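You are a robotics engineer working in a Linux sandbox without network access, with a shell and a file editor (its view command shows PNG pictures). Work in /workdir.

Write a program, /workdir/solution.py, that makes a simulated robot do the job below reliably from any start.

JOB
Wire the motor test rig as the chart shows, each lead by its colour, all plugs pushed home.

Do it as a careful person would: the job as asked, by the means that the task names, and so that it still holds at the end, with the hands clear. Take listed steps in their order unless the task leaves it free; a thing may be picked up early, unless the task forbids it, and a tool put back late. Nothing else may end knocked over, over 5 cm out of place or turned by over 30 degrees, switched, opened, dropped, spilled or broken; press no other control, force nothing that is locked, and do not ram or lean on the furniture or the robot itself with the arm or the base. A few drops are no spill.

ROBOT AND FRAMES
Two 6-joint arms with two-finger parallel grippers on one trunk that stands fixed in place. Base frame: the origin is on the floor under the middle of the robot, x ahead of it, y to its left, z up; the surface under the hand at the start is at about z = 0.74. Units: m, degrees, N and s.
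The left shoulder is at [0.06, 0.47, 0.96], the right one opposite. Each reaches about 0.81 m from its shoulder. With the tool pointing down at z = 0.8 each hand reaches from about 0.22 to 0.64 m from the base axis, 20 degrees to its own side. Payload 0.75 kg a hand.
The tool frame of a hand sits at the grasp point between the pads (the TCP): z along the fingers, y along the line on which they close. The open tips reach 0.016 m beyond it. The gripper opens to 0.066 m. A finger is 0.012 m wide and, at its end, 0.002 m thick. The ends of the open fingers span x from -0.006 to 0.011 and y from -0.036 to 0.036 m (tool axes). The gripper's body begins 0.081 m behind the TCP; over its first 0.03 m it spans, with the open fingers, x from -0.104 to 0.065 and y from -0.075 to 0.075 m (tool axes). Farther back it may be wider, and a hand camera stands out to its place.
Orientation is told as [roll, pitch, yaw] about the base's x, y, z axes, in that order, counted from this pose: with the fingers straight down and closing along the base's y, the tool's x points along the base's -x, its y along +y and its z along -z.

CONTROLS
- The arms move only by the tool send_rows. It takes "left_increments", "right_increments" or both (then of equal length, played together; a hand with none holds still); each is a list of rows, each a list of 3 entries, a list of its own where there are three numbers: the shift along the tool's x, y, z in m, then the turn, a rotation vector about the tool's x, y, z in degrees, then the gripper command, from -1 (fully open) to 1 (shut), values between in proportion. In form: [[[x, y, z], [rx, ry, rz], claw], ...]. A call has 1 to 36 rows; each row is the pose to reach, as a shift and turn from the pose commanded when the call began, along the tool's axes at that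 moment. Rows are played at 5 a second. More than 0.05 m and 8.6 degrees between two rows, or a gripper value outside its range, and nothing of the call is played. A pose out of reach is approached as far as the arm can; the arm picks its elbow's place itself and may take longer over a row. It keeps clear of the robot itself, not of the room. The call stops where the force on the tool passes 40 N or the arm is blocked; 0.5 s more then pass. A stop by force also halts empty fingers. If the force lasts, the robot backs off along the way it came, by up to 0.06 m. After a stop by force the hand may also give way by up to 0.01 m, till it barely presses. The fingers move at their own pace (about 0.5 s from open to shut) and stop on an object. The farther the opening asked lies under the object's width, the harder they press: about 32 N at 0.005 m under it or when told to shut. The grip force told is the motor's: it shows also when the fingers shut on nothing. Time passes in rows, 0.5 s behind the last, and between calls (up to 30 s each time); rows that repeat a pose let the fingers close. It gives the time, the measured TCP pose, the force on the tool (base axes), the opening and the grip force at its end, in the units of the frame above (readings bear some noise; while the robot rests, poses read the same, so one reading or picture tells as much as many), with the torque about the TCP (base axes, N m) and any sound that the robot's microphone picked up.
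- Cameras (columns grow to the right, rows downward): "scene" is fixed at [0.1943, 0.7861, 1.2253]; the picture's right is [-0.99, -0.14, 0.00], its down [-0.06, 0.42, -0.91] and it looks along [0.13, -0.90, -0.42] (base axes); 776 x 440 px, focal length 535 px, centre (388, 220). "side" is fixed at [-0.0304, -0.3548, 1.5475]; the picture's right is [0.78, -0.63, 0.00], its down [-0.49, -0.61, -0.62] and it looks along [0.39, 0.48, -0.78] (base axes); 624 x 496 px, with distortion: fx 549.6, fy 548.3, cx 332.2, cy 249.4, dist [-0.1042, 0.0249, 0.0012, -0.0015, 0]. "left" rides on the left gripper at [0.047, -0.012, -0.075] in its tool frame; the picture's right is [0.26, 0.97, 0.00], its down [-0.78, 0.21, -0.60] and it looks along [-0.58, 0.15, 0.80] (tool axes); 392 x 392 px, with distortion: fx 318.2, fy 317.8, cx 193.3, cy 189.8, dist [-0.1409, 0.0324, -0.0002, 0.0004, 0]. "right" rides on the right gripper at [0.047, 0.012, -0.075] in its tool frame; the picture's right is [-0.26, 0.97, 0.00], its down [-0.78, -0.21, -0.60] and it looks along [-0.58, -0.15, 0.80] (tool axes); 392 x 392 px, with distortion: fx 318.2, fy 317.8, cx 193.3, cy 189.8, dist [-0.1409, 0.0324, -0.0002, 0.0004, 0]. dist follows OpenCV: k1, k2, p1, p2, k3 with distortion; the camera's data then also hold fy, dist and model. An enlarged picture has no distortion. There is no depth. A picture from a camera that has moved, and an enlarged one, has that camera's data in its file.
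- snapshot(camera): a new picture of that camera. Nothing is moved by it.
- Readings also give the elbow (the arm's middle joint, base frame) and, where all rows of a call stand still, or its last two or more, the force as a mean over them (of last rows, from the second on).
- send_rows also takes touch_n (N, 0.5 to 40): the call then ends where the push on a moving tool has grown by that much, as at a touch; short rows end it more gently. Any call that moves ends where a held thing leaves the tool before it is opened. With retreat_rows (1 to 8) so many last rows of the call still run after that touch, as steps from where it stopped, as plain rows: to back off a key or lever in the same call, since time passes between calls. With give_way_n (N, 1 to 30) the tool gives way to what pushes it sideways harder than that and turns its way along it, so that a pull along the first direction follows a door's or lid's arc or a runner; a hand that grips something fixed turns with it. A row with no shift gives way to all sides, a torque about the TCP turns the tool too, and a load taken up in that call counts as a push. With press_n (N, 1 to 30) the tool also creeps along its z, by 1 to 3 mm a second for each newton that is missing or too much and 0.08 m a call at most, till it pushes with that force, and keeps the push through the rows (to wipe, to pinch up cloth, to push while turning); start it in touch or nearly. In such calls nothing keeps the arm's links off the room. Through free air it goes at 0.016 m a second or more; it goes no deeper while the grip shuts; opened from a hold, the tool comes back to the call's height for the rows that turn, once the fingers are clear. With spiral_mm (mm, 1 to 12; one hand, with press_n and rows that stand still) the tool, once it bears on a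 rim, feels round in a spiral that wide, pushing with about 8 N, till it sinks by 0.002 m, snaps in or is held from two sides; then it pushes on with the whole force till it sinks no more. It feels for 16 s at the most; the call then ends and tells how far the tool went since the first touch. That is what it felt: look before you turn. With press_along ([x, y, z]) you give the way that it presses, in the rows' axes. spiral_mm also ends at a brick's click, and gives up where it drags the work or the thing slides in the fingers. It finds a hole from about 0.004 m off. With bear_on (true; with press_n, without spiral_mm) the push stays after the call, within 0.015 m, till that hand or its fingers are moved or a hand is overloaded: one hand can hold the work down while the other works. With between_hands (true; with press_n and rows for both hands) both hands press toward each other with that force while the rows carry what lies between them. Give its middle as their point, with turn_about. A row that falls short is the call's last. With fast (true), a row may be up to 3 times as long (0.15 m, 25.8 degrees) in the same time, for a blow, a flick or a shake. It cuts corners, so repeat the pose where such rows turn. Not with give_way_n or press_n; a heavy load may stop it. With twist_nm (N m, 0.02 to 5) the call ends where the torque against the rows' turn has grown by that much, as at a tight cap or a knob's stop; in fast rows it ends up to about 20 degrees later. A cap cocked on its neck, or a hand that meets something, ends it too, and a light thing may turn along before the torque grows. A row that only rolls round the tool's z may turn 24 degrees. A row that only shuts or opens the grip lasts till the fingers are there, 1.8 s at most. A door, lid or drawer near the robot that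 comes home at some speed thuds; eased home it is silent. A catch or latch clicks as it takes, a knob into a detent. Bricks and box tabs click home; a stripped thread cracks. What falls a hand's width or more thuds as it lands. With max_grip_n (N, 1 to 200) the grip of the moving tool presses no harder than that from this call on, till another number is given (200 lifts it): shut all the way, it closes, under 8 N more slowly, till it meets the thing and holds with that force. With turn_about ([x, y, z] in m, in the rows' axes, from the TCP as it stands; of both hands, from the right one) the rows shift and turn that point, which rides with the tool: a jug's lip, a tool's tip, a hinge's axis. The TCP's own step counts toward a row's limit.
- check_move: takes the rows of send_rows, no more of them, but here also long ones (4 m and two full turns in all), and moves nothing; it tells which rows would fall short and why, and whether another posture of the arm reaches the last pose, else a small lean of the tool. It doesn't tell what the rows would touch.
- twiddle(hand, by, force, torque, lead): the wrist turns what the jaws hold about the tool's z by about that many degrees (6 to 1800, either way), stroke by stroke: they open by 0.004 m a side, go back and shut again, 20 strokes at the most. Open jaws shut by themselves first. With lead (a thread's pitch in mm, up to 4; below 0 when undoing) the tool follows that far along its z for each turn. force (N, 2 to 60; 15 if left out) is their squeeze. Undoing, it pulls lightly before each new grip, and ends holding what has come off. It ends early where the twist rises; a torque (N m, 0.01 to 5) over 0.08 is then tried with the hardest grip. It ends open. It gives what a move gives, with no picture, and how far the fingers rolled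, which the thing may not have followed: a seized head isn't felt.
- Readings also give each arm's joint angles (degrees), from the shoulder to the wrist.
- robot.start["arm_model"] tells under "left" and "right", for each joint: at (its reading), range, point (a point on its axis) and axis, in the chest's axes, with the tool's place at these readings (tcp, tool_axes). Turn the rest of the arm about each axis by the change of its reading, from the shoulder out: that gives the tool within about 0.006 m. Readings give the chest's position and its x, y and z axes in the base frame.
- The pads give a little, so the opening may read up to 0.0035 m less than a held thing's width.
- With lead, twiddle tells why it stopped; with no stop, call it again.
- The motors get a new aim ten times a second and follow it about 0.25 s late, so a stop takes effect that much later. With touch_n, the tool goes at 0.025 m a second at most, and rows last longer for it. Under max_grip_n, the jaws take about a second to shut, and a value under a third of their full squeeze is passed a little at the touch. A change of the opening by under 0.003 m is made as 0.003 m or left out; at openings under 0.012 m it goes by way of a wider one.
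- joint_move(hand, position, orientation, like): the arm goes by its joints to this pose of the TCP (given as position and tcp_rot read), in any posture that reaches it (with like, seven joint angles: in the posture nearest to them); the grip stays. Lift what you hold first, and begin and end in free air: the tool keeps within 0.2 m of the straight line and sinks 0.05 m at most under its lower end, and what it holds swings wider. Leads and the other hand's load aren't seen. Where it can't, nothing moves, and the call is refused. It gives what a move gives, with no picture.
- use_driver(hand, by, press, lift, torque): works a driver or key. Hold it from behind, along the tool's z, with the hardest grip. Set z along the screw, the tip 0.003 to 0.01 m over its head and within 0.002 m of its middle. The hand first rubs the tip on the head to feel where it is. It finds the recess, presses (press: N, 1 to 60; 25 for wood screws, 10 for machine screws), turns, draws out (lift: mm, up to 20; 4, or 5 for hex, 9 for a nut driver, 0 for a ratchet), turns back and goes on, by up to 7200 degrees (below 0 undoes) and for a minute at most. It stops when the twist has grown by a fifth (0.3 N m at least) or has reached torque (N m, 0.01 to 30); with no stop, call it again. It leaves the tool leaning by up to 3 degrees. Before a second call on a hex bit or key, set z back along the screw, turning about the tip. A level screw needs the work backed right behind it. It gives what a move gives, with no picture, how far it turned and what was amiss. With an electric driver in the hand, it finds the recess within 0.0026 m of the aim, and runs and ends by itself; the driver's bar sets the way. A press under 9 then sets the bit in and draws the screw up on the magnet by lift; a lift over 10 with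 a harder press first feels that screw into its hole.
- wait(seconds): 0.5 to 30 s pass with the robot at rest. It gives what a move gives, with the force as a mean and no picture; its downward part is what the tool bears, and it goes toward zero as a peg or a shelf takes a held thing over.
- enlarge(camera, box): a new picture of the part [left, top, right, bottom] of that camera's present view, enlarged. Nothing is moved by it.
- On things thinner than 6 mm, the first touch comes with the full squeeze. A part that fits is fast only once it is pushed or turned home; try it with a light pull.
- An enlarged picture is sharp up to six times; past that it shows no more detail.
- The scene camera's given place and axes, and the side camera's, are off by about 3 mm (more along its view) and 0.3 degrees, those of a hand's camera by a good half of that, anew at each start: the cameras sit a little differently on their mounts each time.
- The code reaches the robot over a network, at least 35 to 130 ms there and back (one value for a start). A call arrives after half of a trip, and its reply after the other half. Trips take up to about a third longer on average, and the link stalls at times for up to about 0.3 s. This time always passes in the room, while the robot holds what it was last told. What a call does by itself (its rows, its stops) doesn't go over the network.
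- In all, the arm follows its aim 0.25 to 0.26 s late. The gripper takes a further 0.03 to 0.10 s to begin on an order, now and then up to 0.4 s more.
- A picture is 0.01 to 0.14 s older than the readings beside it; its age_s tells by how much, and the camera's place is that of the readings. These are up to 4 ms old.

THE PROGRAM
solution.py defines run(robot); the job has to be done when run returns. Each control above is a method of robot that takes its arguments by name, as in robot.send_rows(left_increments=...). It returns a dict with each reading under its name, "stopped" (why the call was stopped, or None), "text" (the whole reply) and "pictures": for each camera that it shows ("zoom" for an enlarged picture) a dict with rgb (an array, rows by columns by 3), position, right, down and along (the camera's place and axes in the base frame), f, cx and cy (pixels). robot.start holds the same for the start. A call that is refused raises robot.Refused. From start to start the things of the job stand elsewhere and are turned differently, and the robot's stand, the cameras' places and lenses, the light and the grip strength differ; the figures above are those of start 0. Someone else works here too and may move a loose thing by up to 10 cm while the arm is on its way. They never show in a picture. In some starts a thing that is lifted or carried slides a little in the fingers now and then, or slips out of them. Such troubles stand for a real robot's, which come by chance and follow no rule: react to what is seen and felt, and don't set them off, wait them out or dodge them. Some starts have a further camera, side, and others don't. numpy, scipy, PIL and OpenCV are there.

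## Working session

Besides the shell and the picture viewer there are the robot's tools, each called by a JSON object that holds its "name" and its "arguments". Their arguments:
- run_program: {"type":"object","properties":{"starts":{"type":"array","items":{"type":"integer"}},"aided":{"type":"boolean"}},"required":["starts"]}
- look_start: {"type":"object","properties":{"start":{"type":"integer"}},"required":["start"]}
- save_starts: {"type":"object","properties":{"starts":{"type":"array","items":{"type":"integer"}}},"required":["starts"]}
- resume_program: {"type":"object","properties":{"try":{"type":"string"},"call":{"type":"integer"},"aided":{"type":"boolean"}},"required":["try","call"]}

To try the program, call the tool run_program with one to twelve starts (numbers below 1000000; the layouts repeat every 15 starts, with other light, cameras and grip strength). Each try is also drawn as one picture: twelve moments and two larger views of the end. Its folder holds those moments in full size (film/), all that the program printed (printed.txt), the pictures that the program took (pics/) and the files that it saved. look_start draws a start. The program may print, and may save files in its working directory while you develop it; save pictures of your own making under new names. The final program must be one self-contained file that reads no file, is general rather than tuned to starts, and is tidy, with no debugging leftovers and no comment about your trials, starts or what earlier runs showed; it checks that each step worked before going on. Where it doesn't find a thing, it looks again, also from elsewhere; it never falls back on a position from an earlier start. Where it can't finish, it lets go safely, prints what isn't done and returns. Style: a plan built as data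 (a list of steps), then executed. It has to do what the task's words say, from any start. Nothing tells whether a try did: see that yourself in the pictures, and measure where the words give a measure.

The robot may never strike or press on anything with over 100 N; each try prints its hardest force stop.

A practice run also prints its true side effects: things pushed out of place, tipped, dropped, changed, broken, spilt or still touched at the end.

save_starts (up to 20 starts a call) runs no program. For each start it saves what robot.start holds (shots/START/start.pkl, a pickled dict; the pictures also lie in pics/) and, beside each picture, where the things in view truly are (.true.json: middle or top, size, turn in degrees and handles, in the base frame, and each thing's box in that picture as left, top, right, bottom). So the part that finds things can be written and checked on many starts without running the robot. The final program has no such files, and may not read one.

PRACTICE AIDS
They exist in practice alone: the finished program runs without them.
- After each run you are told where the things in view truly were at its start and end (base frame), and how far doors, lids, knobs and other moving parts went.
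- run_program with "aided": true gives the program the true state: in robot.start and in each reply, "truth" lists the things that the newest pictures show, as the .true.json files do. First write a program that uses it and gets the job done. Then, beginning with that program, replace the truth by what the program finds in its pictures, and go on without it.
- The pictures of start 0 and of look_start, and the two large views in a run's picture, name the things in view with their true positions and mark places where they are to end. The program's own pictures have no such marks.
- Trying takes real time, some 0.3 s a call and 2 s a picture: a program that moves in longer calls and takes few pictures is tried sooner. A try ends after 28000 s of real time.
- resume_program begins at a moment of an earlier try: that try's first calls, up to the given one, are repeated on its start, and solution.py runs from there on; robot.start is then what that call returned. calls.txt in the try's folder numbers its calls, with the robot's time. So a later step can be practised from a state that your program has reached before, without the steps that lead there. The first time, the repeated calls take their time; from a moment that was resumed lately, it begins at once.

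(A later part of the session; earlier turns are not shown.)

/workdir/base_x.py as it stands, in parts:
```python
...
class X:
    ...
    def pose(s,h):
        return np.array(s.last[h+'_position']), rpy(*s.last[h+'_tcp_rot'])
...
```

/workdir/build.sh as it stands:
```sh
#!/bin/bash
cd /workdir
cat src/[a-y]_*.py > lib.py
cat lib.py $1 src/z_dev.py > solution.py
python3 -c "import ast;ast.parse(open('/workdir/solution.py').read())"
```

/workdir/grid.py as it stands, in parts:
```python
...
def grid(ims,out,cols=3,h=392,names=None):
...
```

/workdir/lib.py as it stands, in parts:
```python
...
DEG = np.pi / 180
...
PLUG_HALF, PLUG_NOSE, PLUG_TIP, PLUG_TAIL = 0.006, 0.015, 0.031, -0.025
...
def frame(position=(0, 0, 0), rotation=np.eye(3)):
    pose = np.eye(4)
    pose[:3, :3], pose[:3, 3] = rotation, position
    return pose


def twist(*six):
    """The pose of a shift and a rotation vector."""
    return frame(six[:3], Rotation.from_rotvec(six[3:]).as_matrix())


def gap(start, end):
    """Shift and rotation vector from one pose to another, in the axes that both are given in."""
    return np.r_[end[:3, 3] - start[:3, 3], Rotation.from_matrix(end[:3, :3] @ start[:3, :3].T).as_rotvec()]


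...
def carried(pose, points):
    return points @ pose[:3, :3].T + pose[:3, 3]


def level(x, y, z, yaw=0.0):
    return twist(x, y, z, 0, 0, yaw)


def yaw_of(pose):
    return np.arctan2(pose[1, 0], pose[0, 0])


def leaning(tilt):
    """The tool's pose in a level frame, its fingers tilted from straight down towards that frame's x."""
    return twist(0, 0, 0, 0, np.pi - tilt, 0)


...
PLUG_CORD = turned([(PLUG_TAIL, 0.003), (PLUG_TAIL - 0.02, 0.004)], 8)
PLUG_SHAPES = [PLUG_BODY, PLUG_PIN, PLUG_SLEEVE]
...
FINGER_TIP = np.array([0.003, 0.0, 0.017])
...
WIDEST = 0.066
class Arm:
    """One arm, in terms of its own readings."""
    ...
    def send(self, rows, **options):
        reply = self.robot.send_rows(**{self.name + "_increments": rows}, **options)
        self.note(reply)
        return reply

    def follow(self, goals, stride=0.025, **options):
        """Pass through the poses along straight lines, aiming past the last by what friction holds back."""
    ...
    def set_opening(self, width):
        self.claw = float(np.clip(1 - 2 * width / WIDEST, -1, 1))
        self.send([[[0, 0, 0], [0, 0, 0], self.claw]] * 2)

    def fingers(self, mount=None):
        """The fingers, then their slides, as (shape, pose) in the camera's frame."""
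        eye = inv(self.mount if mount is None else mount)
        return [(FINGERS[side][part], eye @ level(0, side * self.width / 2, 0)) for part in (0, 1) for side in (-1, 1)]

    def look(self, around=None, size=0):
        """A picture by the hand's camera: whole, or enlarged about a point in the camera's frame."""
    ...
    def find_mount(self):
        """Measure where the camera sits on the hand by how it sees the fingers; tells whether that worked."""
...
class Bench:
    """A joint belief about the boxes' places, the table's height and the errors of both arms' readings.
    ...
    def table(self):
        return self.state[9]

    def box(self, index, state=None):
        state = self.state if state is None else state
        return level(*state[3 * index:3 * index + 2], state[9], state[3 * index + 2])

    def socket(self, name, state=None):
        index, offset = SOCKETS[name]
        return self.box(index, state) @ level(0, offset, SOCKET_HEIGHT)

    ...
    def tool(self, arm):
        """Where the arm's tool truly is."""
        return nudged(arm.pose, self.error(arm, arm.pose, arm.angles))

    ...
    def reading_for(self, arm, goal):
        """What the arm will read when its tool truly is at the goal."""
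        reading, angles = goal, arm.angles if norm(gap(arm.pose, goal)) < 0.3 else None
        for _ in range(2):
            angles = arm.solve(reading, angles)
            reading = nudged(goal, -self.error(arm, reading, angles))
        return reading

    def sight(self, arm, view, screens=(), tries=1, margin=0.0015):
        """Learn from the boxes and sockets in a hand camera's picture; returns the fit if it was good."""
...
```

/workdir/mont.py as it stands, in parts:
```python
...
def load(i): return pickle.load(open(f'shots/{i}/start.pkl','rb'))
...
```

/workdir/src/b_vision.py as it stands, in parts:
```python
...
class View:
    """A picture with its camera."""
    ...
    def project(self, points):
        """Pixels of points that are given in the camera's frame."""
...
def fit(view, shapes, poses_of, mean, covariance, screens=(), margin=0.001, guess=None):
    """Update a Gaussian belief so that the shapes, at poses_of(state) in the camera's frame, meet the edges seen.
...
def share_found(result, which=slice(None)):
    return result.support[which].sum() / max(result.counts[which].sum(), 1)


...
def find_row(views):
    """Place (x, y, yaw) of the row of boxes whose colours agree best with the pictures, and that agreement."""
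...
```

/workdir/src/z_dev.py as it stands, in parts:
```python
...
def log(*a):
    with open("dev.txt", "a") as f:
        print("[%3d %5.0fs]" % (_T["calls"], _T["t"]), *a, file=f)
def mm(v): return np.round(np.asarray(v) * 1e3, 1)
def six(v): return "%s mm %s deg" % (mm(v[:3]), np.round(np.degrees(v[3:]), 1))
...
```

```bash
cd /workdir && cat grid.py && ls runs runs/006_start1 | head -60 && python3 -c "
import json
d=json.load(open('shots/0/pics/000_scene.true.json'))
print(json.dumps(d)[:2500])
"; ls shots/0 shots/0/pics
```

```text
import sys, numpy as np, cv2
def grid(ims,out,cols=3,h=392,names=None):
    t=[]
    for i,im in enumerate(ims):
        im=cv2.resize(im,(int(im.shape[1]*h/im.shape[0]),h),interpolation=cv2.INTER_AREA if im.shape[0]>h else cv2.INTER_CUBIC).copy()
        if names: cv2.putText(im,str(names[i]),(3,16),0,0.55,(255,0,255),2)
        t.append(im)
    rows=[np.hstack(t[i:i+cols]) for i in range(0,len(t),cols)]
    W=max(r.shape[1] for r in rows)
    cv2.imwrite(out,np.vstack([np.pad(r,((0,0),(0,W-r.shape[1]),(0,0))) for r in rows]))
if __name__=='__main__':
    out,cols,h=sys.argv[1],int(sys.argv[2]),int(sys.argv[3]); f=sys.argv[4:]
    grid([cv2.imread(a) for a in f],out,cols,h,[a.split('/')[-1][:-4] for a in f])
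runs:
002_start0
003_start0
004_start0
004_start15
004_start30
005_start2
005_start4
006_start1
006_start13
006_start2

runs/006_start1:
calls.txt
dev.txt
film
film.png
fits
log.pkl
pics
printed.txt
solution.py
top_left_22.npz
top_left_8.npz
top_right_22.npz
top_right_8.npz
{"time_s": 0.0, "things": [{"name": "black test lead", "centre": [0.238, 0.041, 0.743], "corners": [[0.186, 0.05, 0.742], [0.195, 0.009, 0.742], [0.312, 0.035, 0.746], [0.297, 0.085, 0.746]], "top_z": 0.746, "box": [386, 286, 463, 308]}, {"name": "black banana plug", "centre": [0.322, 0.092, 0.746], "size": [0.012, 0.012, 0.056], "yaw": -74.0, "tilt": 90, "foot_top_z": [0.74, 0.752], "box": [354, 302, 390, 313]}, {"name": "black banana plug", "centre": [0.337, 0.042, 0.746], "size": [0.012, 0.012, 0.056], "yaw": -74.0, "tilt": 90, "foot_top_z": [0.74, 0.752], "box": [352, 285, 386, 295]}, {"name": "red test lead", "centre": [0.239, 0.265, 0.743], "corners": [[0.186, 0.249, 0.742], [0.306, 0.232, 0.746], [0.311, 0.284, 0.746], [0.188, 0.286, 0.742]], "top_z": 0.746, "box": [356, 367, 462, 414]}, {"name": "red banana plug", "centre": [0.337, 0.282, 0.746], "size": [0.012, 0.012, 0.056], "yaw": -95.0, "tilt": 90, "foot_top_z": [0.74, 0.752], "box": [314, 384, 357, 400]}, {"name": "red banana plug", "centre": [0.332, 0.23, 0.746], "size": [0.012, 0.012, 0.056], "yaw": -95.0, "tilt": 90, "foot_top_z": [0.74, 0.752], "box": [328, 358, 368, 372]}, {"name": "yellow test lead", "centre": [0.268, -0.193, 0.743], "corners": [[0.212, -0.194, 0.742], [0.222, -0.227, 0.742], [0.343, -0.196, 0.746], [0.326, -0.146, 0.746]], "top_z": 0.746, "box": [388, 226, 452, 241]}, {"name": "yellow banana plug", "centre": [0.351, -0.138, 0.746], "size": [0.012, 0.012, 0.056], "yaw": -72.0, "tilt": 90, "foot_top_z": [0.74, 0.752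], "box": [364, 237, 392, 245]}, {"name": "yellow banana plug", "centre": [0.367, -0.187, 0.746], "size": [0.012, 0.012, 0.056], "yaw": -72.0, "tilt": 90, "foot_top_z": [0.74, 0.752], "box": [360, 226, 388, 233]}, {"name": "blue test lead", "centre": [0.29, -0.096, 0.743], "corners": [[0.238, -0.104, 0.742], [0.255, -0.139, 0.742], [0.363, -0.084, 0.746], [0.338, -0.039, 0.746]], "top_z": 0.746, "box": [368, 244, 436, 267]}, {"name": "blue banana plug", "centre": [0.36, -0.026, 0.746], "size": [0.012, 0.012, 0.056], "yaw": -61.0, "tilt": 90, "foot_top_z": [0.74, 0.752], "box": [347, 263, 378, 274]}, {"name": "blue banana plug", "centre": [0.386, -0.072, 0.746], "size": [0.012, 0.012, 0.056], "yaw": -61.0, "tilt": 90, "foot_top_z": [0.74, 0.752], "box": [339, 250, 368, 260]}, {"name": "wiring chart", "centre": [0.668, 0.005, 0.873], "size": [0.42, 0.193, 0.265], "yaw": -90.0, "tilt": 0, "foot_top_z": [0.74, 1.005], "box": [40, 96, 281, 344]}, {"name": "blue resi
shots/0:
pics
start.pkl

shots/0/pics:
000_left.json
000_left.png
000_left.true.json
000_right.json
000_right.png
000_right.true.json
000_scene.json
000_scene.png
000_scene.true.json
000_side.json
000_side.png
000_side.true.json
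```

View /workdir/start0/pics/000_side.png

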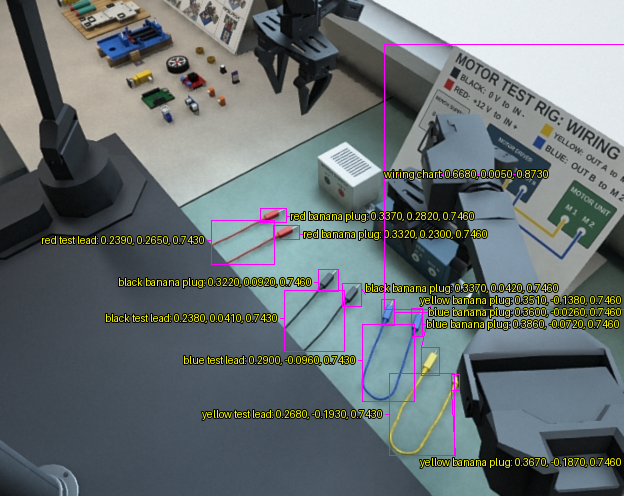

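```bash
cd /workdir && cat > t6.py <<'EOF'


def grip_pose(tilt, along=-0.003):
    """The tool's pose in the frame of a plug that it takes from the table."""
    return level(along, 0, -PLUG_HALF + 0.002 + 0.005 * abs(np.sin(tilt))) @ leaning(tilt) @ frame(-FINGER_TIP)


def fit_plug(view, guess, spread, screens, tries=1):
    """The plug's pose in the camera's frame, near a guess with this spread in its own axes, or None."""
    covariance = np.diag(np.square(spread))
    starts = np.random.default_rng(1).normal(size=(tries, 6)) * spread
    starts[0], best = 0, None
    for start in starts:
        result = fit(view, PLUG_SHAPES, lambda six: [guess @ twist(*six)] * 3, np.zeros(6), covariance,
                     [*screens, (PLUG_CORD, guess)], 0.0006, start)
        if best is None or share_found(result) > share_found(best):
            best = result
        if share_found(best) > 0.85:
            break
    return guess @ twist(*best.state), best


LYING = np.array([0.004, 0.004, 0.002, 2 * DEG, 2 * DEG, 5 * DEG])
HELD = np.array([0.003, 0.0005, 0.002, 1.5 * DEG, 5 * DEG, 2 * DEG])


def truth_plugs(robot, colour):
    out = []
    for t in robot.truth["things"] if isinstance(robot.truth, dict) else robot.truth:
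        if t["name"] == colour + " banana plug":
            out.append(level(*t["centre"], (t["yaw"] + 90) * DEG) @ level(-0.003, 0, 0))
    return out


def go(arm, bench, *goals, **options):
    return arm.follow([bench.reading_for(arm, g) for g in goals], **options)


def survey(robot):
    arms = [Arm(robot, "left"), Arm(robot, "right")]
    for arm in arms:
        arm.follow([level(0.24, 0.38 * arm.side, 0.97) @ leaning(5 * DEG)])
        arm.find_mount()
    views = [View(robot.snapshot(camera=c)["pictures"][c]) for c in ("scene", "side") if c in robot.start["pictures"]]
    row, score = find_row(views)
    return arms, Bench(arms, row)


def calibrate(arm, bench):
    own = 1 - arm.side
    for index, back, y, z, tilt, yaw in ((own, .14, 0, .13, 25, 0), (own, .09, -.02, .07, 30, 0), (1, .15, .09, .12, 30, -10), (1, .11, .04, .07, 33, 0)):
        go(arm, bench, bench.box(index) @ level(-back, y * arm.side, z, yaw * DEG * arm.side) @ leaning(tilt * DEG))
        bench.sight(arm, arm.look(), tries=12)


def pick(robot, arm, bench, plug, tilt):
    grip = grip_pose(tilt)
    arm.claw = 1 - 2 * 0.024 / WIDEST
    up = lambda pose: frame((0, 0, max(0, bench.table + 0.09 - pose[2, 3]))) @ pose
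    go(arm, bench, up(bench.tool(arm)), up(plug @ grip @ level(0, 0, -0.06)), plug @ grip @ level(0, 0, -0.06))
    for back in (0.022, 0):
        view = arm.look()
        bench.sight(arm, view)
        camera = bench.camera(arm, view)
        view = arm.look((inv(camera) @ plug)[:3, 3], 200)
        camera = bench.camera(arm, view)
        seen, res = fit_plug(view, inv(camera) @ plug, LYING, arm.fingers(), 3)
        log("plug moved by", six(gap(plug, camera @ seen)), "z", mm((camera @ seen)[2, 3] - bench.table), "sd", six(np.sqrt(np.diag(res.covariance))))
        plug = camera @ seen
        plug = level(*plug[:3, 3], yaw_of(plug))
        goal = plug @ grip @ level(0, 0, -back)
        go(arm, bench, goal, stride=0.008)
        log("  off", six(gap(goal, bench.tool(arm))), "force", arm.force)
    arm.set_opening(0)
    held = inv(bench.tool(arm)) @ plug
    log("width", arm.width, "force", arm.force)
    go(arm, bench, frame((0, 0, 0.035)) @ bench.tool(arm), stride=0.01)
    guess = inv(grip)
    view = arm.look((inv(arm.mount) @ guess)[:3, 3], 200)
    seen, res = fit_plug(view, inv(arm.mount) @ guess, HELD, arm.fingers(), 3)
    log("held", six(gap(np.eye(4), grip @ arm.mount @ seen)), "sd", six(np.sqrt(np.diag(res.covariance))), "expected", six(gap(np.eye(4), grip @ held)))
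    return arm.mount @ seen, grip


def stage(robot, arm, bench, held, grip, name):
    def goal_at(back):
        return bench.socket(name) @ level(-PLUG_TIP - back, 0, 0) @ inv(held)
    def off():
        return gap(np.eye(4), inv(bench.socket(name)) @ bench.tool(arm) @ held @ level(PLUG_TIP, 0, 0))
    up = lambda pose: frame((0, 0, max(0, bench.table + 0.07 - pose[2, 3]))) @ pose
    go(arm, bench, up(bench.tool(arm)), up(goal_at(0.035)), goal_at(0.03))
    for back in (0.012, 0.004, None):
        screens = [(s, inv(arm.mount) @ held) for s in PLUG_SHAPES + [PLUG_CORD]]
        bench.sight(arm, arm.look(), screens)
        log("whole off", six(off()))
        view = arm.look((inv(arm.mount) @ held @ level(0.015, 0, 0))[:3, 3], 200)
        seen, res = fit_plug(view, inv(arm.mount) @ held, HELD / 2, arm.fingers())
        held = arm.mount @ seen
        log("held", six(gap(np.eye(4), grip @ held)))
        screens = [(s, inv(arm.mount) @ held) for s in PLUG_SHAPES + [PLUG_CORD]]
        bench.sight(arm, view, screens)
        log("zoom off", six(off()), "force", arm.force)
        if back:
            go(arm, bench, goal_at(back), stride=0.008)
    return held, off


def run(robot):
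    arms, bench = survey(robot)
    arm = arms[0]
    plugs = truth_plugs(robot, "red")
    calibrate(arm, bench)
    plug = max(plugs, key=lambda p: p[1, 3])
    held, grip = pick(robot, arm, bench, plug, 30 * DEG)
    held, off = stage(robot, arm, bench, held, grip, "+12 V")
    axis = (inv(bench.tool(arm)) @ bench.socket("+12 V"))[:3, 0]
    go(arm, bench, bench.socket("+12 V") @ level(-PLUG_TIP + 0.003, 0, 0) @ inv(held), stride=0.004)
    log("entered", six(off()), arm.force)
    arm.look()
    for force in (5, 10, 15, 20, 25, 30):
        r = arm.send([[[0, 0, 0], [0, 0, 0], 1]] * 8, press_n=force, press_along=axis.tolist())
        log("press", force, six(off()), arm.force, {k: v for k, v in r.items() if k not in ("pictures", "text", "truth") and not k.startswith("right")})
        arm.look()
    log(r["text"])
    arm.set_opening(0.024)
    log("opened", six(off()), arm.force)
    arm.look()
    arm.follow([arm.pose @ level(0, 0, -0.06)])
    arm.look()
    log("socket", bench.socket("+12 V")[:3, 3], truth_plugs(robot, "red"))
EOF
./build.sh t6.py
```

```text
(no output)
```

{"name": "run_program", "arguments": {"starts": [0], "aided": true}}

```text
start 0: the program ran to its end; ended at 49 s after 51 calls; force stops 1, the hardest at 40 N; side effects: none; picture: runs/007_start0/film.png
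truly, at the start (base frame, m): black test lead middle [0.238, 0.041, 0.743]; black banana plug middle [0.322, 0.092, 0.746], turned -74.0 degrees; black banana plug middle [0.337, 0.042, 0.746], turned -74.0 degrees; red test lead middle [0.239, 0.265, 0.743]; red banana plug middle [0.337, 0.282, 0.746], turned -95.0 degrees; red banana plug middle [0.332, 0.23, 0.746], turned -95.0 degrees; yellow test lead middle [0.268, -0.193, 0.743]; yellow banana plug middle [0.351, -0.138, 0.746], turned -72.0 degrees; yellow banana plug middle [0.367, -0.187, 0.746], turned -72.0 degrees; blue test lead middle [0.29, -0.096, 0.743]; blue banana plug middle [0.36, -0.026, 0.746], turned -61.0 degrees; blue banana plug middle [0.386, -0.072, 0.746], turned -61.0 degrees; wiring chart middle [0.668, 0.005, 0.873], turned -90.0 degrees; blue resistor block middle [0.362, -0.448, 0.765], turned -90.0 degrees; transistor block middle [0.432, -0.448, 0.766], turned -90.0 degrees
truly, at the end (base frame, m): black test lead middle [0.238, 0.041, 0.743]; black banana plug middle [0.322, 0.092, 0.746], turned -74.0 degrees; black banana plug middle [0.337, 0.042, 0.746], turned -74.0 degrees; red test lead middle [0.342, 0.21, 0.751]; red banana plug middle [0.443, 0.223, 0.773], turned -90.0 degrees; red banana plug middle [0.428, 0.195, 0.746], turned -81.0 degrees; yellow test lead middle [0.268, -0.193, 0.743]; yellow banana plug middle [0.351, -0.138, 0.746], turned -72.0 degrees; yellow banana plug middle [0.367, -0.187, 0.746], turned -72.0 degrees; blue test lead middle [0.29, -0.096, 0.743]; blue banana plug middle [0.36, -0.026, 0.746], turned -61.0 degrees; blue banana plug middle [0.386, -0.072, 0.746], turned -61.0 degrees; blue resistor block middle [0.362, -0.448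, 0.765], turned -90.0 degrees; capacitor block middle [0.362, -0.5, 0.766], turned -90.0 degrees; transistor block middle [0.432, -0.448, 0.766], turned -90.0 degrees; block holder middle [0.397, -0.5, 0.748], turned -90.0 degrees
```

```bash
cd /workdir/runs/007_start0 && cut -c1-420 dev.txt; ls pics | tail -12; ls fits | tail -22
```

```text
[  2     3s]    fit 002_001_fing 0.98 of 189 
[  2     3s]    fit 002_002_fing 0.98 of 189 
[  2     3s]    fit 002_003_fing 0.99 of 189 
[  4     6s]    fit 004_004_fing 0.98 of 177 
[  4     6s]    fit 004_005_fing 0.98 of 177 
[  4     6s]    fit 004_006_fing 0.98 of 177 
[  8    10s]    fit 008_007_box 0.93 of 152 
[ 10    12s]    fit 010_008_box 0.88 of 216 
[ 12    15s]    fit 012_009_box 0.94 of 200 
[ 14    16s]    fit 014_010_box 0.89 of 212 
[ 16    20s]    fit 016_011_box 0.81 of 78 
[ 17    20s]    fit 017_012_plug 0.88 of 107 [58 12 24]/[68 14 25]
[ 17    20s] plug moved by [-2.7 -2.1 -2.1] mm [ 0.1 -0.9 -0.5] deg z 4.4 sd [1.1 0.2 1. ] mm [1.2 0.8 0.3] deg
[ 18    22s]   off [ 0.4 -3.   0.8] mm [-0.2 -0.2  0.1] deg force [-1.9  0.4  1. ]
[ 19    22s]    fit 019_013_box 0.92 of 91 
[ 20    22s]    fit 020_014_plug 0.93 of 133 [77 14 33]/[85 14 34]
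[ 20    22s] plug moved by [0.7 0.3 0.3] mm [-0.5 -1.   0. ] deg z 4.6 sd [0.9 0.2 0.7] mm [1.1 0.6 0.3] deg
[ 21    24s]   off [ 2.1 -2.4  0.8] mm [-0.4 -0.3 -0.1] deg force [0.  1.8 1.2]
[ 22    25s] width 0.011 force [-1.23  1.    0.95]
[ 24    27s]    fit 024_015_plug 0.67 of 78 [29  0 23]/[43  0 35]
[ 24    27s]    fit 024_016_plug 0.54 of 81 [20  0 24]/[46  0 35]
[ 24    27s]    fit 024_017_plug 0.64 of 78 [28  0 22]/[43  0 35]
[ 24    27s] held [-1.1  0.1 -0.3] mm [ 0.2 -1.2  0.4] deg sd [1.  0.2 0.7] mm [1.3 1.  0.7] deg expected [-2.8  2.  -0.8] mm [ 0.4  0.4 -0.2] deg
[ 26    29s]    fit 026_018_box 0.00 of 0 
[ 26    29s] whole off [-30.6  -0.6  -1.7] mm [-0.   0.2 -0.2] deg
[ 27    29s]    fit 027_019_plug 0.49 of 81 [24  0 16]/[42  0 39]
[ 27    29s] held [-0.9  0.1 -0.2] mm [ 0.2 -1.5  0.4] deg
[ 27    29s]    fit 027_020_box 0.00 of 0 
[ 27    29s] zoom off [-30.4  -0.6  -1.5] mm [ 0.  -0.1 -0.2] deg force [-1.8  1.   0.4]
[ 29    31s]    fit 029_021_box 0.00 of 0 
[ 29    31s] whole off [-12.5  -0.3  -0.9] mm [0.1 0.2 0.2] deg
[ 30    31s]    fit 030_022_plug 0.55 of 80 [23  0 21]/[42  0 38]
[ 30    31s] held [-0.8  0.2 -0.3] mm [ 0.3 -1.9  0.3] deg
[ 30    31s]    fit 030_023_box 0.00 of 0 
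[ 30    31s] zoom off [-12.5  -0.3  -0.8] mm [ 0.2 -0.1  0.1] deg force [-1.7  1.2  0.4]
[ 32    32s]    fit 032_024_box 0.00 of 0 
[ 32    32s] whole off [-3.9  0.7 -0.7] mm [-0.   0.1  0.1] deg
[ 33    32s]    fit 033_025_plug 0.43 of 79 [19  0 15]/[41  0 38]
[ 33    32s] held [-0.8  0.2 -0.4] mm [ 0.3 -2.   0.3] deg
[ 33    32s]    fit 033_026_box 0.00 of 0 
[ 33    32s] zoom off [-3.8  0.7 -0.7] mm [-0.  -0.   0.1] deg force [-1.9  0.6  0.3]
[ 34    34s] entered [ 2.6  0.3 -1. ] mm [ 0.1  0.1 -0.2] deg [-2.1  1.1  1. ]
[ 36    36s] press 5 [ 8.5 -1.1 -3.1] mm [ 0.4  0.8 -0.3] deg [-4.4   1.67  1.02] {'stopped': None, 'time': 36.1, 'left_position': [0.429, 0.2156, 0.7857], 'left_tcp_rot': [-0.6, -27.7, -1.2], 'left_contact_force': [-7.0, 3.2, 2.9], 'left_mean force': [-4.4, 1.67, 1.02], 'left_ft_torque': [0.02, 0.0, 0.05], 'left_width': 0.011, 'left_grasp_force': 31.9, 'left_joint angles': [42.2, 27.1, 0.0, 115.3, -49.1, 23.2, 84.1]
[ 38    38s] press 10 [13.2 -1.1 -2.9] mm [ 0.6  1.1 -0.2] deg [-10.6    4.27   5.55] {'stopped': None, 'time': 38.3, 'left_position': [0.4339, 0.2155, 0.7861], 'left_tcp_rot': [-0.4, -27.5, -1.1], 'left_contact_force': [-13.5, 6.0, 9.2], 'left_mean force': [-10.6, 4.27, 5.55], 'left_ft_torque': [0.02, 0.0, 0.12], 'left_width': 0.011, 'left_grasp_force': 32.3, 'left_joint angles': [41.8, 27.5, 0.0, 114.1, -47.2, 23.7
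[ 40    40s] press 15 [13.4 -1.2 -3.1] mm [ 0.6  1.3 -0.1] deg [-16.86   6.94  10.81] {'stopped': None, 'time': 40.5, 'left_position': [0.4343, 0.2154, 0.7861], 'left_tcp_rot': [-0.3, -27.3, -1.1], 'left_contact_force': [-18.1, 7.4, 11.2], 'left_mean force': [-16.86, 6.94, 10.81], 'left_ft_torque': [0.06, -0.08, 0.13], 'left_width': 0.011, 'left_grasp_force': 32.1, 'left_joint angles': [41.7, 27.6, 0.0, 113.9, -46.6,
[ 42    43s] press 20 [13.9 -1.1 -4.3] mm [1.  1.6 0.2] deg [-22.91   9.07  15.71] {'stopped': None, 'time': 42.8, 'left_position': [0.435, 0.2153, 0.7851], 'left_tcp_rot': [0.1, -27.0, -1.0], 'left_contact_force': [-22.4, 6.6, 14.8], 'left_mean force': [-22.91, 9.07, 15.71], 'left_ft_torque': [0.14, 0.19, 0.19], 'left_width': 0.011, 'left_grasp_force': 31.2, 'left_joint angles': [41.7, 27.9, 0.0, 113.4, -45.7, 24.5,
[ 44    45s] press 25 [14.2 -1.4 -4.5] mm [ 1.2  1.9 -0. ] deg [-26.71  11.23  18.69] {'stopped': None, 'time': 45.0, 'left_position': [0.4355, 0.2151, 0.7852], 'left_tcp_rot': [0.4, -26.7, -1.3], 'left_contact_force': [-27.8, 10.9, 19.9], 'left_mean force': [-26.71, 11.23, 18.69], 'left_ft_torque': [0.11, 0.17, 0.21], 'left_width': 0.011, 'left_grasp_force': 32.4, 'left_joint angles': [41.6, 28.0, 0.0, 113.0, -44.7,
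[ 46    46s] STOP stopped in row 3 (left hand): the force on the tool passed its limit at 40 N (the readings are from after the stop); the commanded pose is now the measured one
[ 46    46s] TEXT ['stops so far: 1, the hardest at 40 N']
[ 46    46s] press 30 [13.9 -1.3 -4.6] mm [1.4 2.  0.4] deg [-29.24  12.2   20.63] {'stopped': 'stopped in row 3 (left hand): the force on the tool passed its limit at 40 N (the readings are from after the stop); the commanded pose is now the measured one', 'time': 46.2, 'left_position': [0.4353, 0.2149, 0.7851], 'left_tcp_rot': [0.6, -26.6, -1.0], 'left_contact_force': [-5.1, -0.3, 6.3], 'left_mean force': [-29.24, 
[ 47    46s] time: 46.2
left_position: [0.4353, 0.2149, 0.7851]
left_tcp_rot: [0.6, -26.6, -1.0]
left_contact_force: [-5.1, -0.3, 6.3]
left_mean force: [-29.24, 12.2, 20.63]
left_ft_torque: [0.01, 0.29, 0.06]
left_width: 0.011
left_grasp_force: 31.9
left_joint angles: [41.8, 28.1, 0.0, 112.8, -44.4, 25.4, 79.2]
left_elbow: [0.2051, 0.341, 1.196]
right_position: [0.2374, -0.3804, 0.9682]
right_tcp_rot: [0.8, -4.8, -0.3]
right_contact_force: [-0.3, -0.4, -0.2]
right_mean force: [0.38, 0.48, -0.4]
right_ft_torque: [0.01, 0.01, -0.03]
right_width: 0.0661
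right_grasp_force: 0.1
right_joint angles: [28.5, -31.6, 0.0, 137.0, -1.7, 70.1, 29.2]
right_elbow: [-0.0341, -0.5211, 1.2468]
left joints allow a turn about the tool's z of: [250.0, -90.0]
chest position: [-0.0002, -0.0001, 0.9601]
chest axes: [[1.0, -0.0001, 0.0003], [0.0001, 1.0, 0.0], [-0.0003, 0.0, 1.0]]
stops so far: 1, the hardest at 40 N
stopped in row 3 (left hand): the force on the tool passed its limit at 40 N (the readings are from after the stop); the commanded pose is now the measured one
[ 48    48s] TEXT ['stops so far: 1, the hardest at 40 N']
[ 48    48s] opened [15.1 -2.4 -4. ] mm [ 1.3  1.6 -0.3] deg [-0.17 -0.6   1.16]
[ 50    49s] TEXT ['stops so far: 1, the hardest at 40 N']
[ 51    49s] socket [0.4586 0.2217 0.7736] [array([[1.   , 0.   , 0.   , 0.44 ],
       [0.   , 1.   , 0.   , 0.223],
       [0.   , 0.   , 1.   , 0.773],
       [0.   , 0.   , 0.   , 1.   ]]), array([[ 0.9877, -0.1564,  0.    ,  0.425 ],
       [ 0.1564,  0.9877,  0.    ,  0.1945],
       [ 0.    ,  0.    ,  1.    ,  0.746 ],
       [ 0.    ,  0.    ,  0.    ,  1.    ]])]
047_left.json
047_left.png
050_left.json
050_left.png
052_left.json
052_left.png
054_left.json
054_left.png
056_left.json
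056_left.png
059_left.json
059_left.png
004_005_fing.jpg
004_006_fing.jpg
008_007_box.jpg
010_008_box.jpg
012_009_box.jpg
014_010_box.jpg
016_011_box.jpg
017_012_plug.jpg
019_013_box.jpg
020_014_plug.jpg
024_015_plug.jpg
024_016_plug.jpg
024_017_plug.jpg
026_018_box.jpg
027_019_plug.jpg
027_020_box.jpg
029_021_box.jpg
030_022_plug.jpg
030_023_box.jpg
032_024_box.jpg
033_025_plug.jpg
033_026_box.jpg
```

View /workdir/runs/007_start0/film.png

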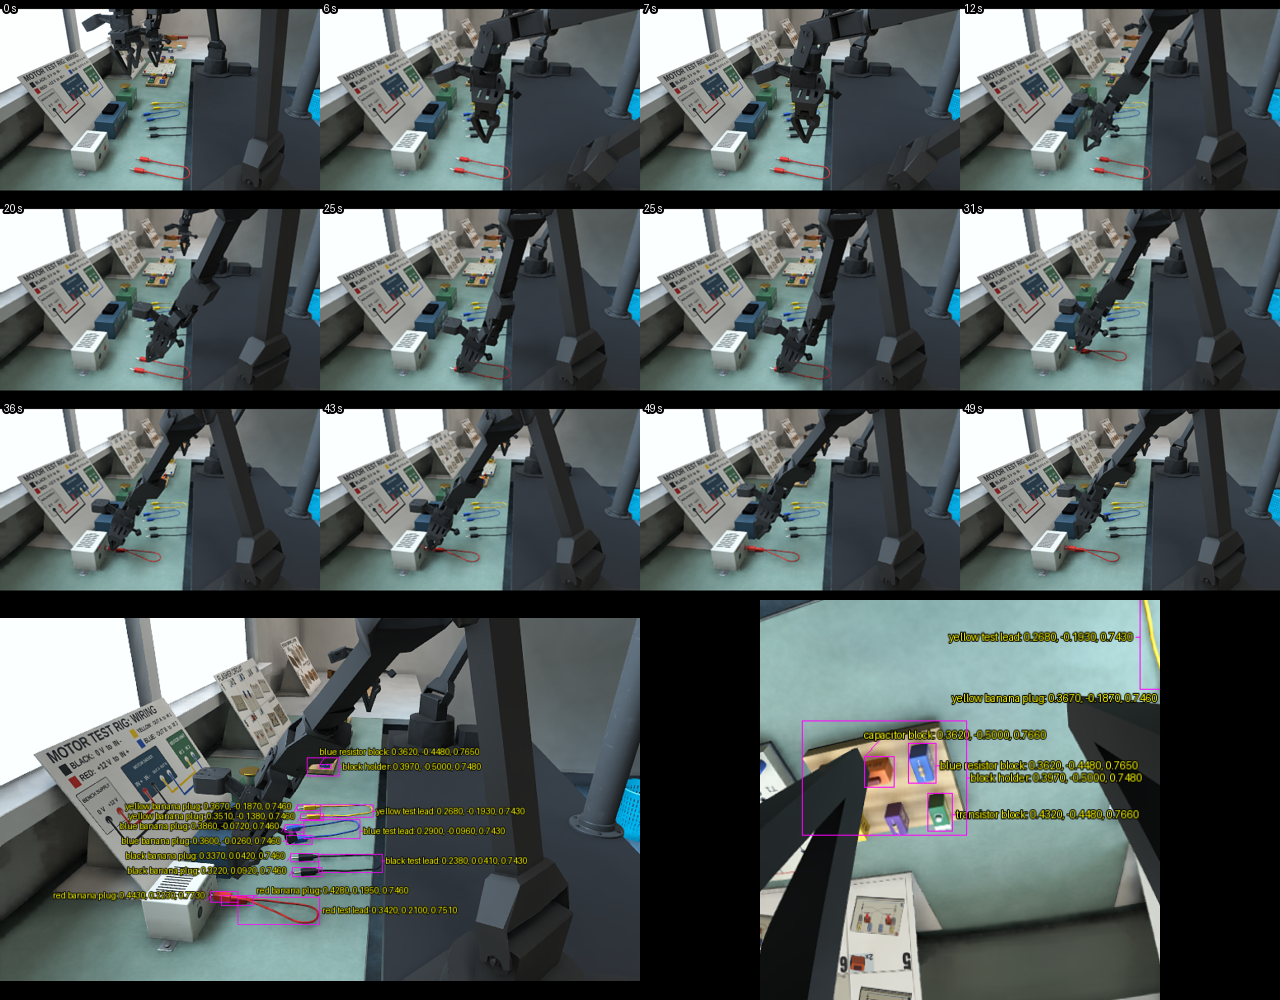

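```bash
cd /workdir/runs/007_start0 && python3 ../../grid.py ../../v/a.png 4 392 fits/017_012_plug.jpg fits/020_014_plug.jpg fits/024_015_plug.jpg fits/026_018_box.jpg fits/032_024_box.jpg fits/033_025_plug.jpg pics/0{43,45,47,54,56,59}_left.png 2>&1 | tail -1; ls pics/*.png | tail -22 | xargs -n1 basename | tr '\n' ' '; cat calls.txt | tail -25 | cut -c1-150
```

```text
014_left.png 016_left.png 019_left.png 020_zoom.png 022_left.png 023_zoom.png 028_zoom.png 030_left.png 031_zoom.png 034_left.png 035_zoom.png 037_left.png 038_zoom.png 040_left.png 043_left.png 045_left.png 047_left.png 050_left.png 052_left.png 054_left.png 056_left.png 059_left.png 27 29.1 s enlarge
28 30.7 s send_rows
29 30.7 s snapshot
30 30.9 s enlarge
31 32.2 s send_rows
32 32.3 s snapshot
33 32.5 s enlarge
34 33.8 s send_rows
35 33.9 s snapshot
36 36.1 s send_rows
37 36.1 s snapshot
38 38.3 s send_rows
39 38.4 s snapshot
40 40.5 s send_rows
41 40.6 s snapshot
42 42.8 s send_rows
43 42.8 s snapshot
44 45.0 s send_rows
45 45.1 s snapshot
46 46.2 s send_rows
47 46.3 s snapshot
48 47.5 s send_rows
49 47.5 s snapshot
50 48.9 s send_rows
51 48.9 s snapshot
```

View /workdir/v/a.png

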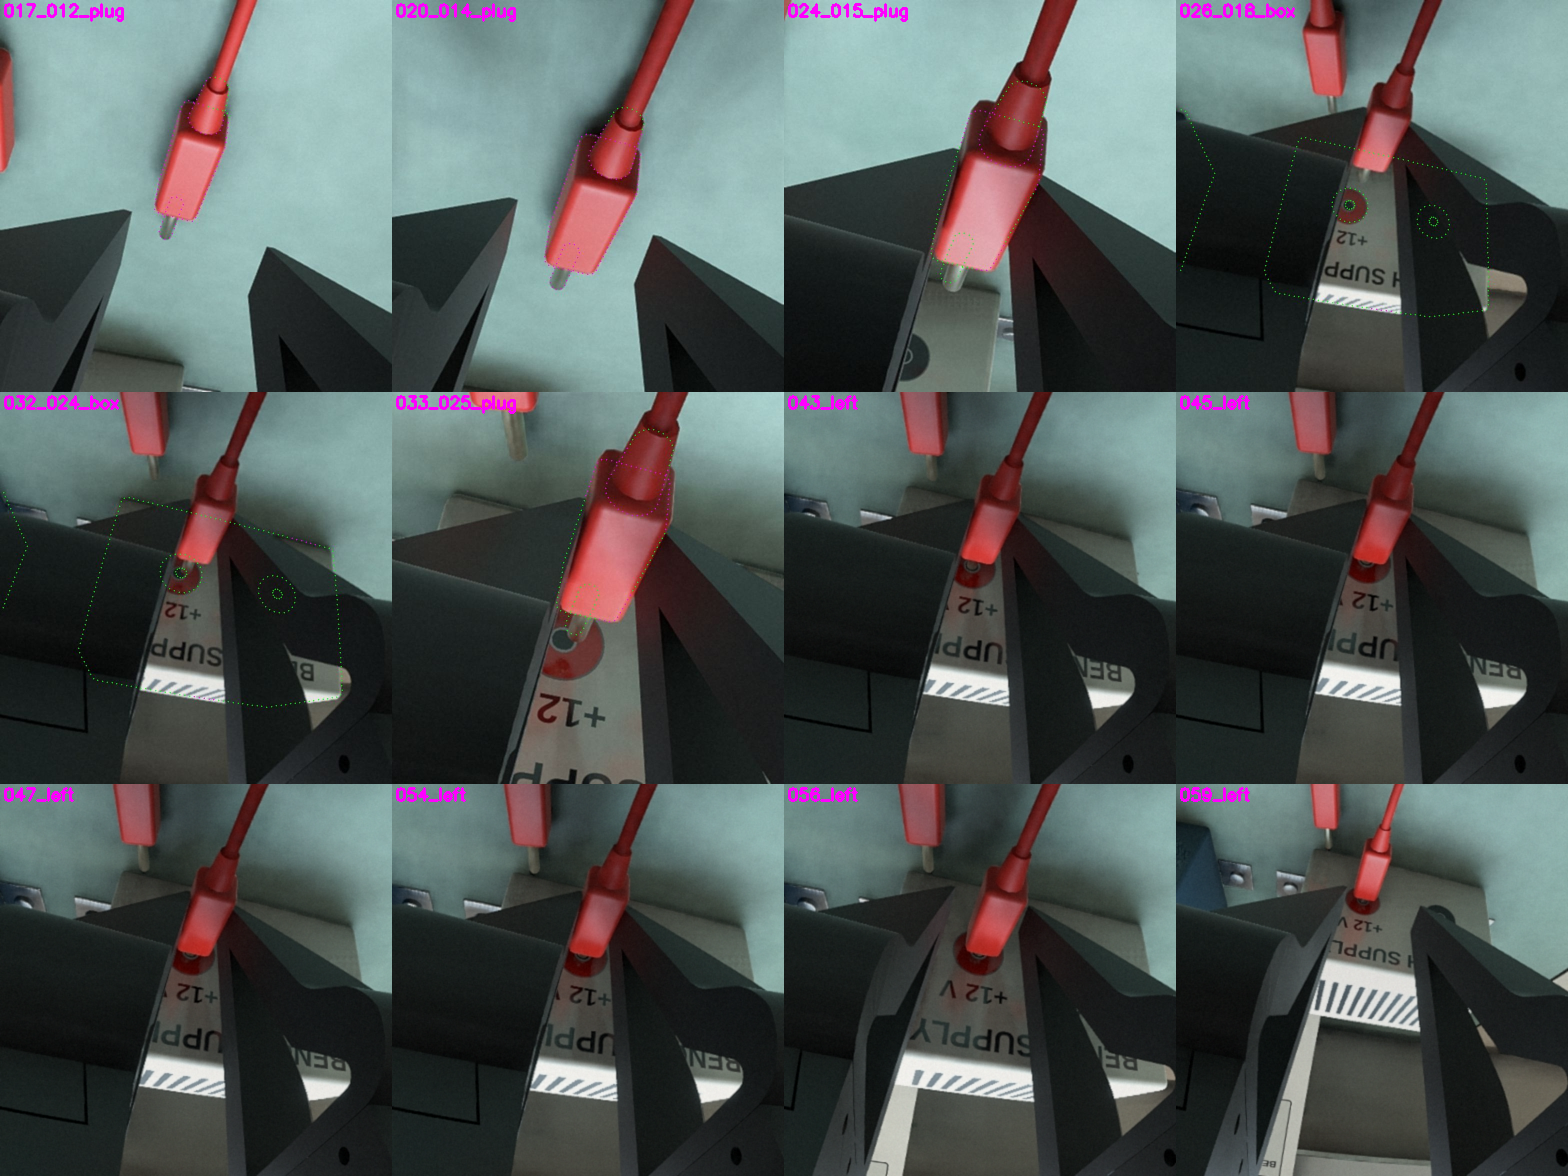

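```bash
cd /workdir/runs/007_start0 && python3 -c "
import cv2,numpy as np,sys
sys.path.insert(0,'../..')
from grid import grid
ims=[cv2.imread('pics/%03d_left.png'%k)[120:220,140:240] for k in (40,43,45,47,54,56)]+[cv2.imread('pics/059_left.png')[60:160,140:240]]
ims=[np.clip(255*(i/255.)**0.7,0,255).astype(np.uint8) for i in ims]
grid(ims,'../../v/a.png',4,390,[40,43,45,47,54,56,59])
"
```

```text
(no output)
```

View /workdir/v/a.png

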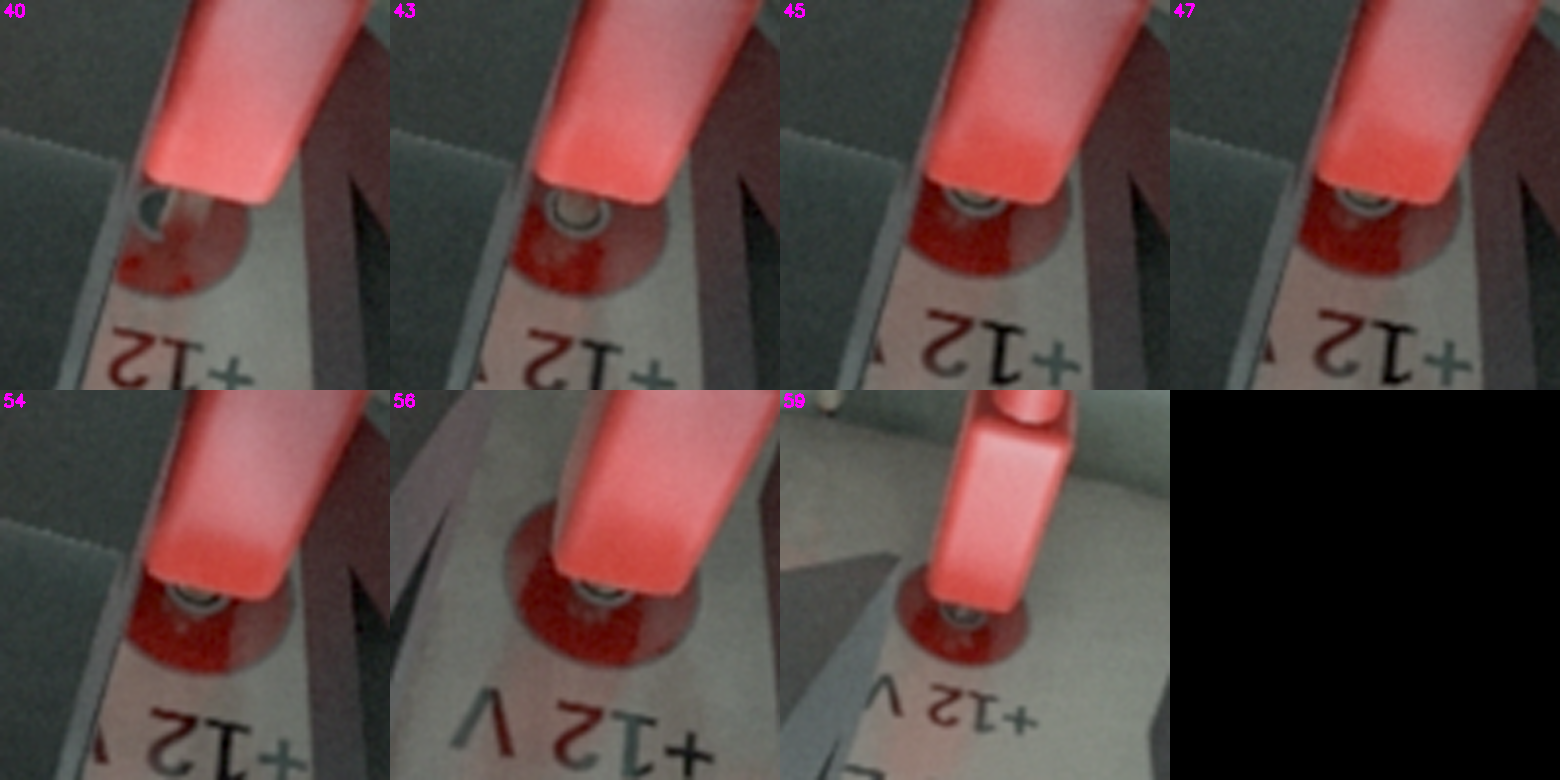

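```bash
cd /workdir && cat > t7.py <<'EOF'


def run(robot):
    def zoom(cam, p, size):
        v = View(robot.snapshot(camera=cam)["pictures"][cam])
        c = v.project(carried(inv(v.told), np.array(p)))
        robot.enlarge(camera=cam, box=[int(c[0] - size), int(c[1] - size), int(c[0] + size), int(c[1] + size)])
    robot.send_rows(left_increments=[[[0, 0, -0.02 * k], [0, 0, 0], -1] for k in range(1, 5)])
    zoom("scene", (0.45, 0.223, 0.773), 35)
    robot.send_rows(left_increments=[[[0.003 * k, 0, 0.003 * k], [0, 5 * k, 0], -1] for k in range(1, 10)])
    zoom("left", (0.45, 0.223, 0.773), 50)
    robot.send_rows(left_increments=[[[0.01 * k, 0.02 * k, -0.01 * k], [0, 0, 0], -1] for k in range(1, 8)])
    zoom("side", (0.45, 0.223, 0.773), 35)
    zoom("scene", (0.45, 0.223, 0.773), 35)
EOF
./build.sh t7.py
```

```text
(no output)
```

{"name": "resume_program", "arguments": {"try": "007_start0", "call": 51, "aided": true}}

```text
start 0: the program ran to its end; ended at 55 s after 11 calls; force stops 1, the hardest at 40 N; side effects: none; picture: runs/008_start0/film.png
truly, at the start (base frame, m): black test lead middle [0.238, 0.041, 0.743]; black banana plug middle [0.322, 0.092, 0.746], turned -74.0 degrees; black banana plug middle [0.337, 0.042, 0.746], turned -74.0 degrees; red test lead middle [0.239, 0.265, 0.743]; red banana plug middle [0.337, 0.282, 0.746], turned -95.0 degrees; red banana plug middle [0.332, 0.23, 0.746], turned -95.0 degrees; yellow test lead middle [0.268, -0.193, 0.743]; yellow banana plug middle [0.351, -0.138, 0.746], turned -72.0 degrees; yellow banana plug middle [0.367, -0.187, 0.746], turned -72.0 degrees; blue test lead middle [0.29, -0.096, 0.743]; blue banana plug middle [0.36, -0.026, 0.746], turned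 -61.0 degrees; blue banana plug middle [0.386, -0.072, 0.746], turned -61.0 degrees; wiring chart middle [0.668, 0.005, 0.873], turned -90.0 degrees; blue resistor block middle [0.362, -0.448, 0.765], turned -90.0 degrees; transistor block middle [0.432, -0.448, 0.766], turned -90.0 degrees
truly, at the end (base frame, m): black test lead middle [0.238, 0.041, 0.743]; black banana plug middle [0.322, 0.092, 0.746], turned -74.0 degrees; black banana plug middle [0.337, 0.042, 0.746], turned -74.0 degrees; red test lead middle [0.342, 0.21, 0.751]; red banana plug middle [0.443, 0.223, 0.773], turned -90.0 degrees; red banana plug middle [0.428, 0.195, 0.746], turned -81.0 degrees; yellow test lead middle [0.268, -0.193, 0.743]; yellow banana plug middle [0.351, -0.138, 0.746], turned -72.0 degrees; yellow banana plug middle [0.367, -0.187, 0.746], turned -72.0 degrees; blue test lead middle [0.29, -0.096, 0.743]; blue banana plug middle [0.36, -0.026, 0.746], turned -61.0 degrees; blue banana plug middle [0.386, -0.072, 0.746], turned -61.0 degrees; blue resistor block middle [0.362, -0.448, 0.765], turned -90.0 degrees; capacitor block middle [0.362, -0.5, 0.766], turned -90.0 degrees; transistor block middle [0.432, -0.448, 0.766], turned -90.0 degrees; lamp block middle [0.362, -0.552, 0.768], turned -90.0 degrees
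```

```bash
cd /workdir/runs/008_start0 && ls pics/*zoom.png | tail -4; python3 ../../grid.py ../../v/a.png 2 600 $(ls pics/*zoom.png | tail -4)
```

```text
pics/063_zoom.png
pics/066_zoom.png
pics/069_zoom.png
pics/071_zoom.png
```

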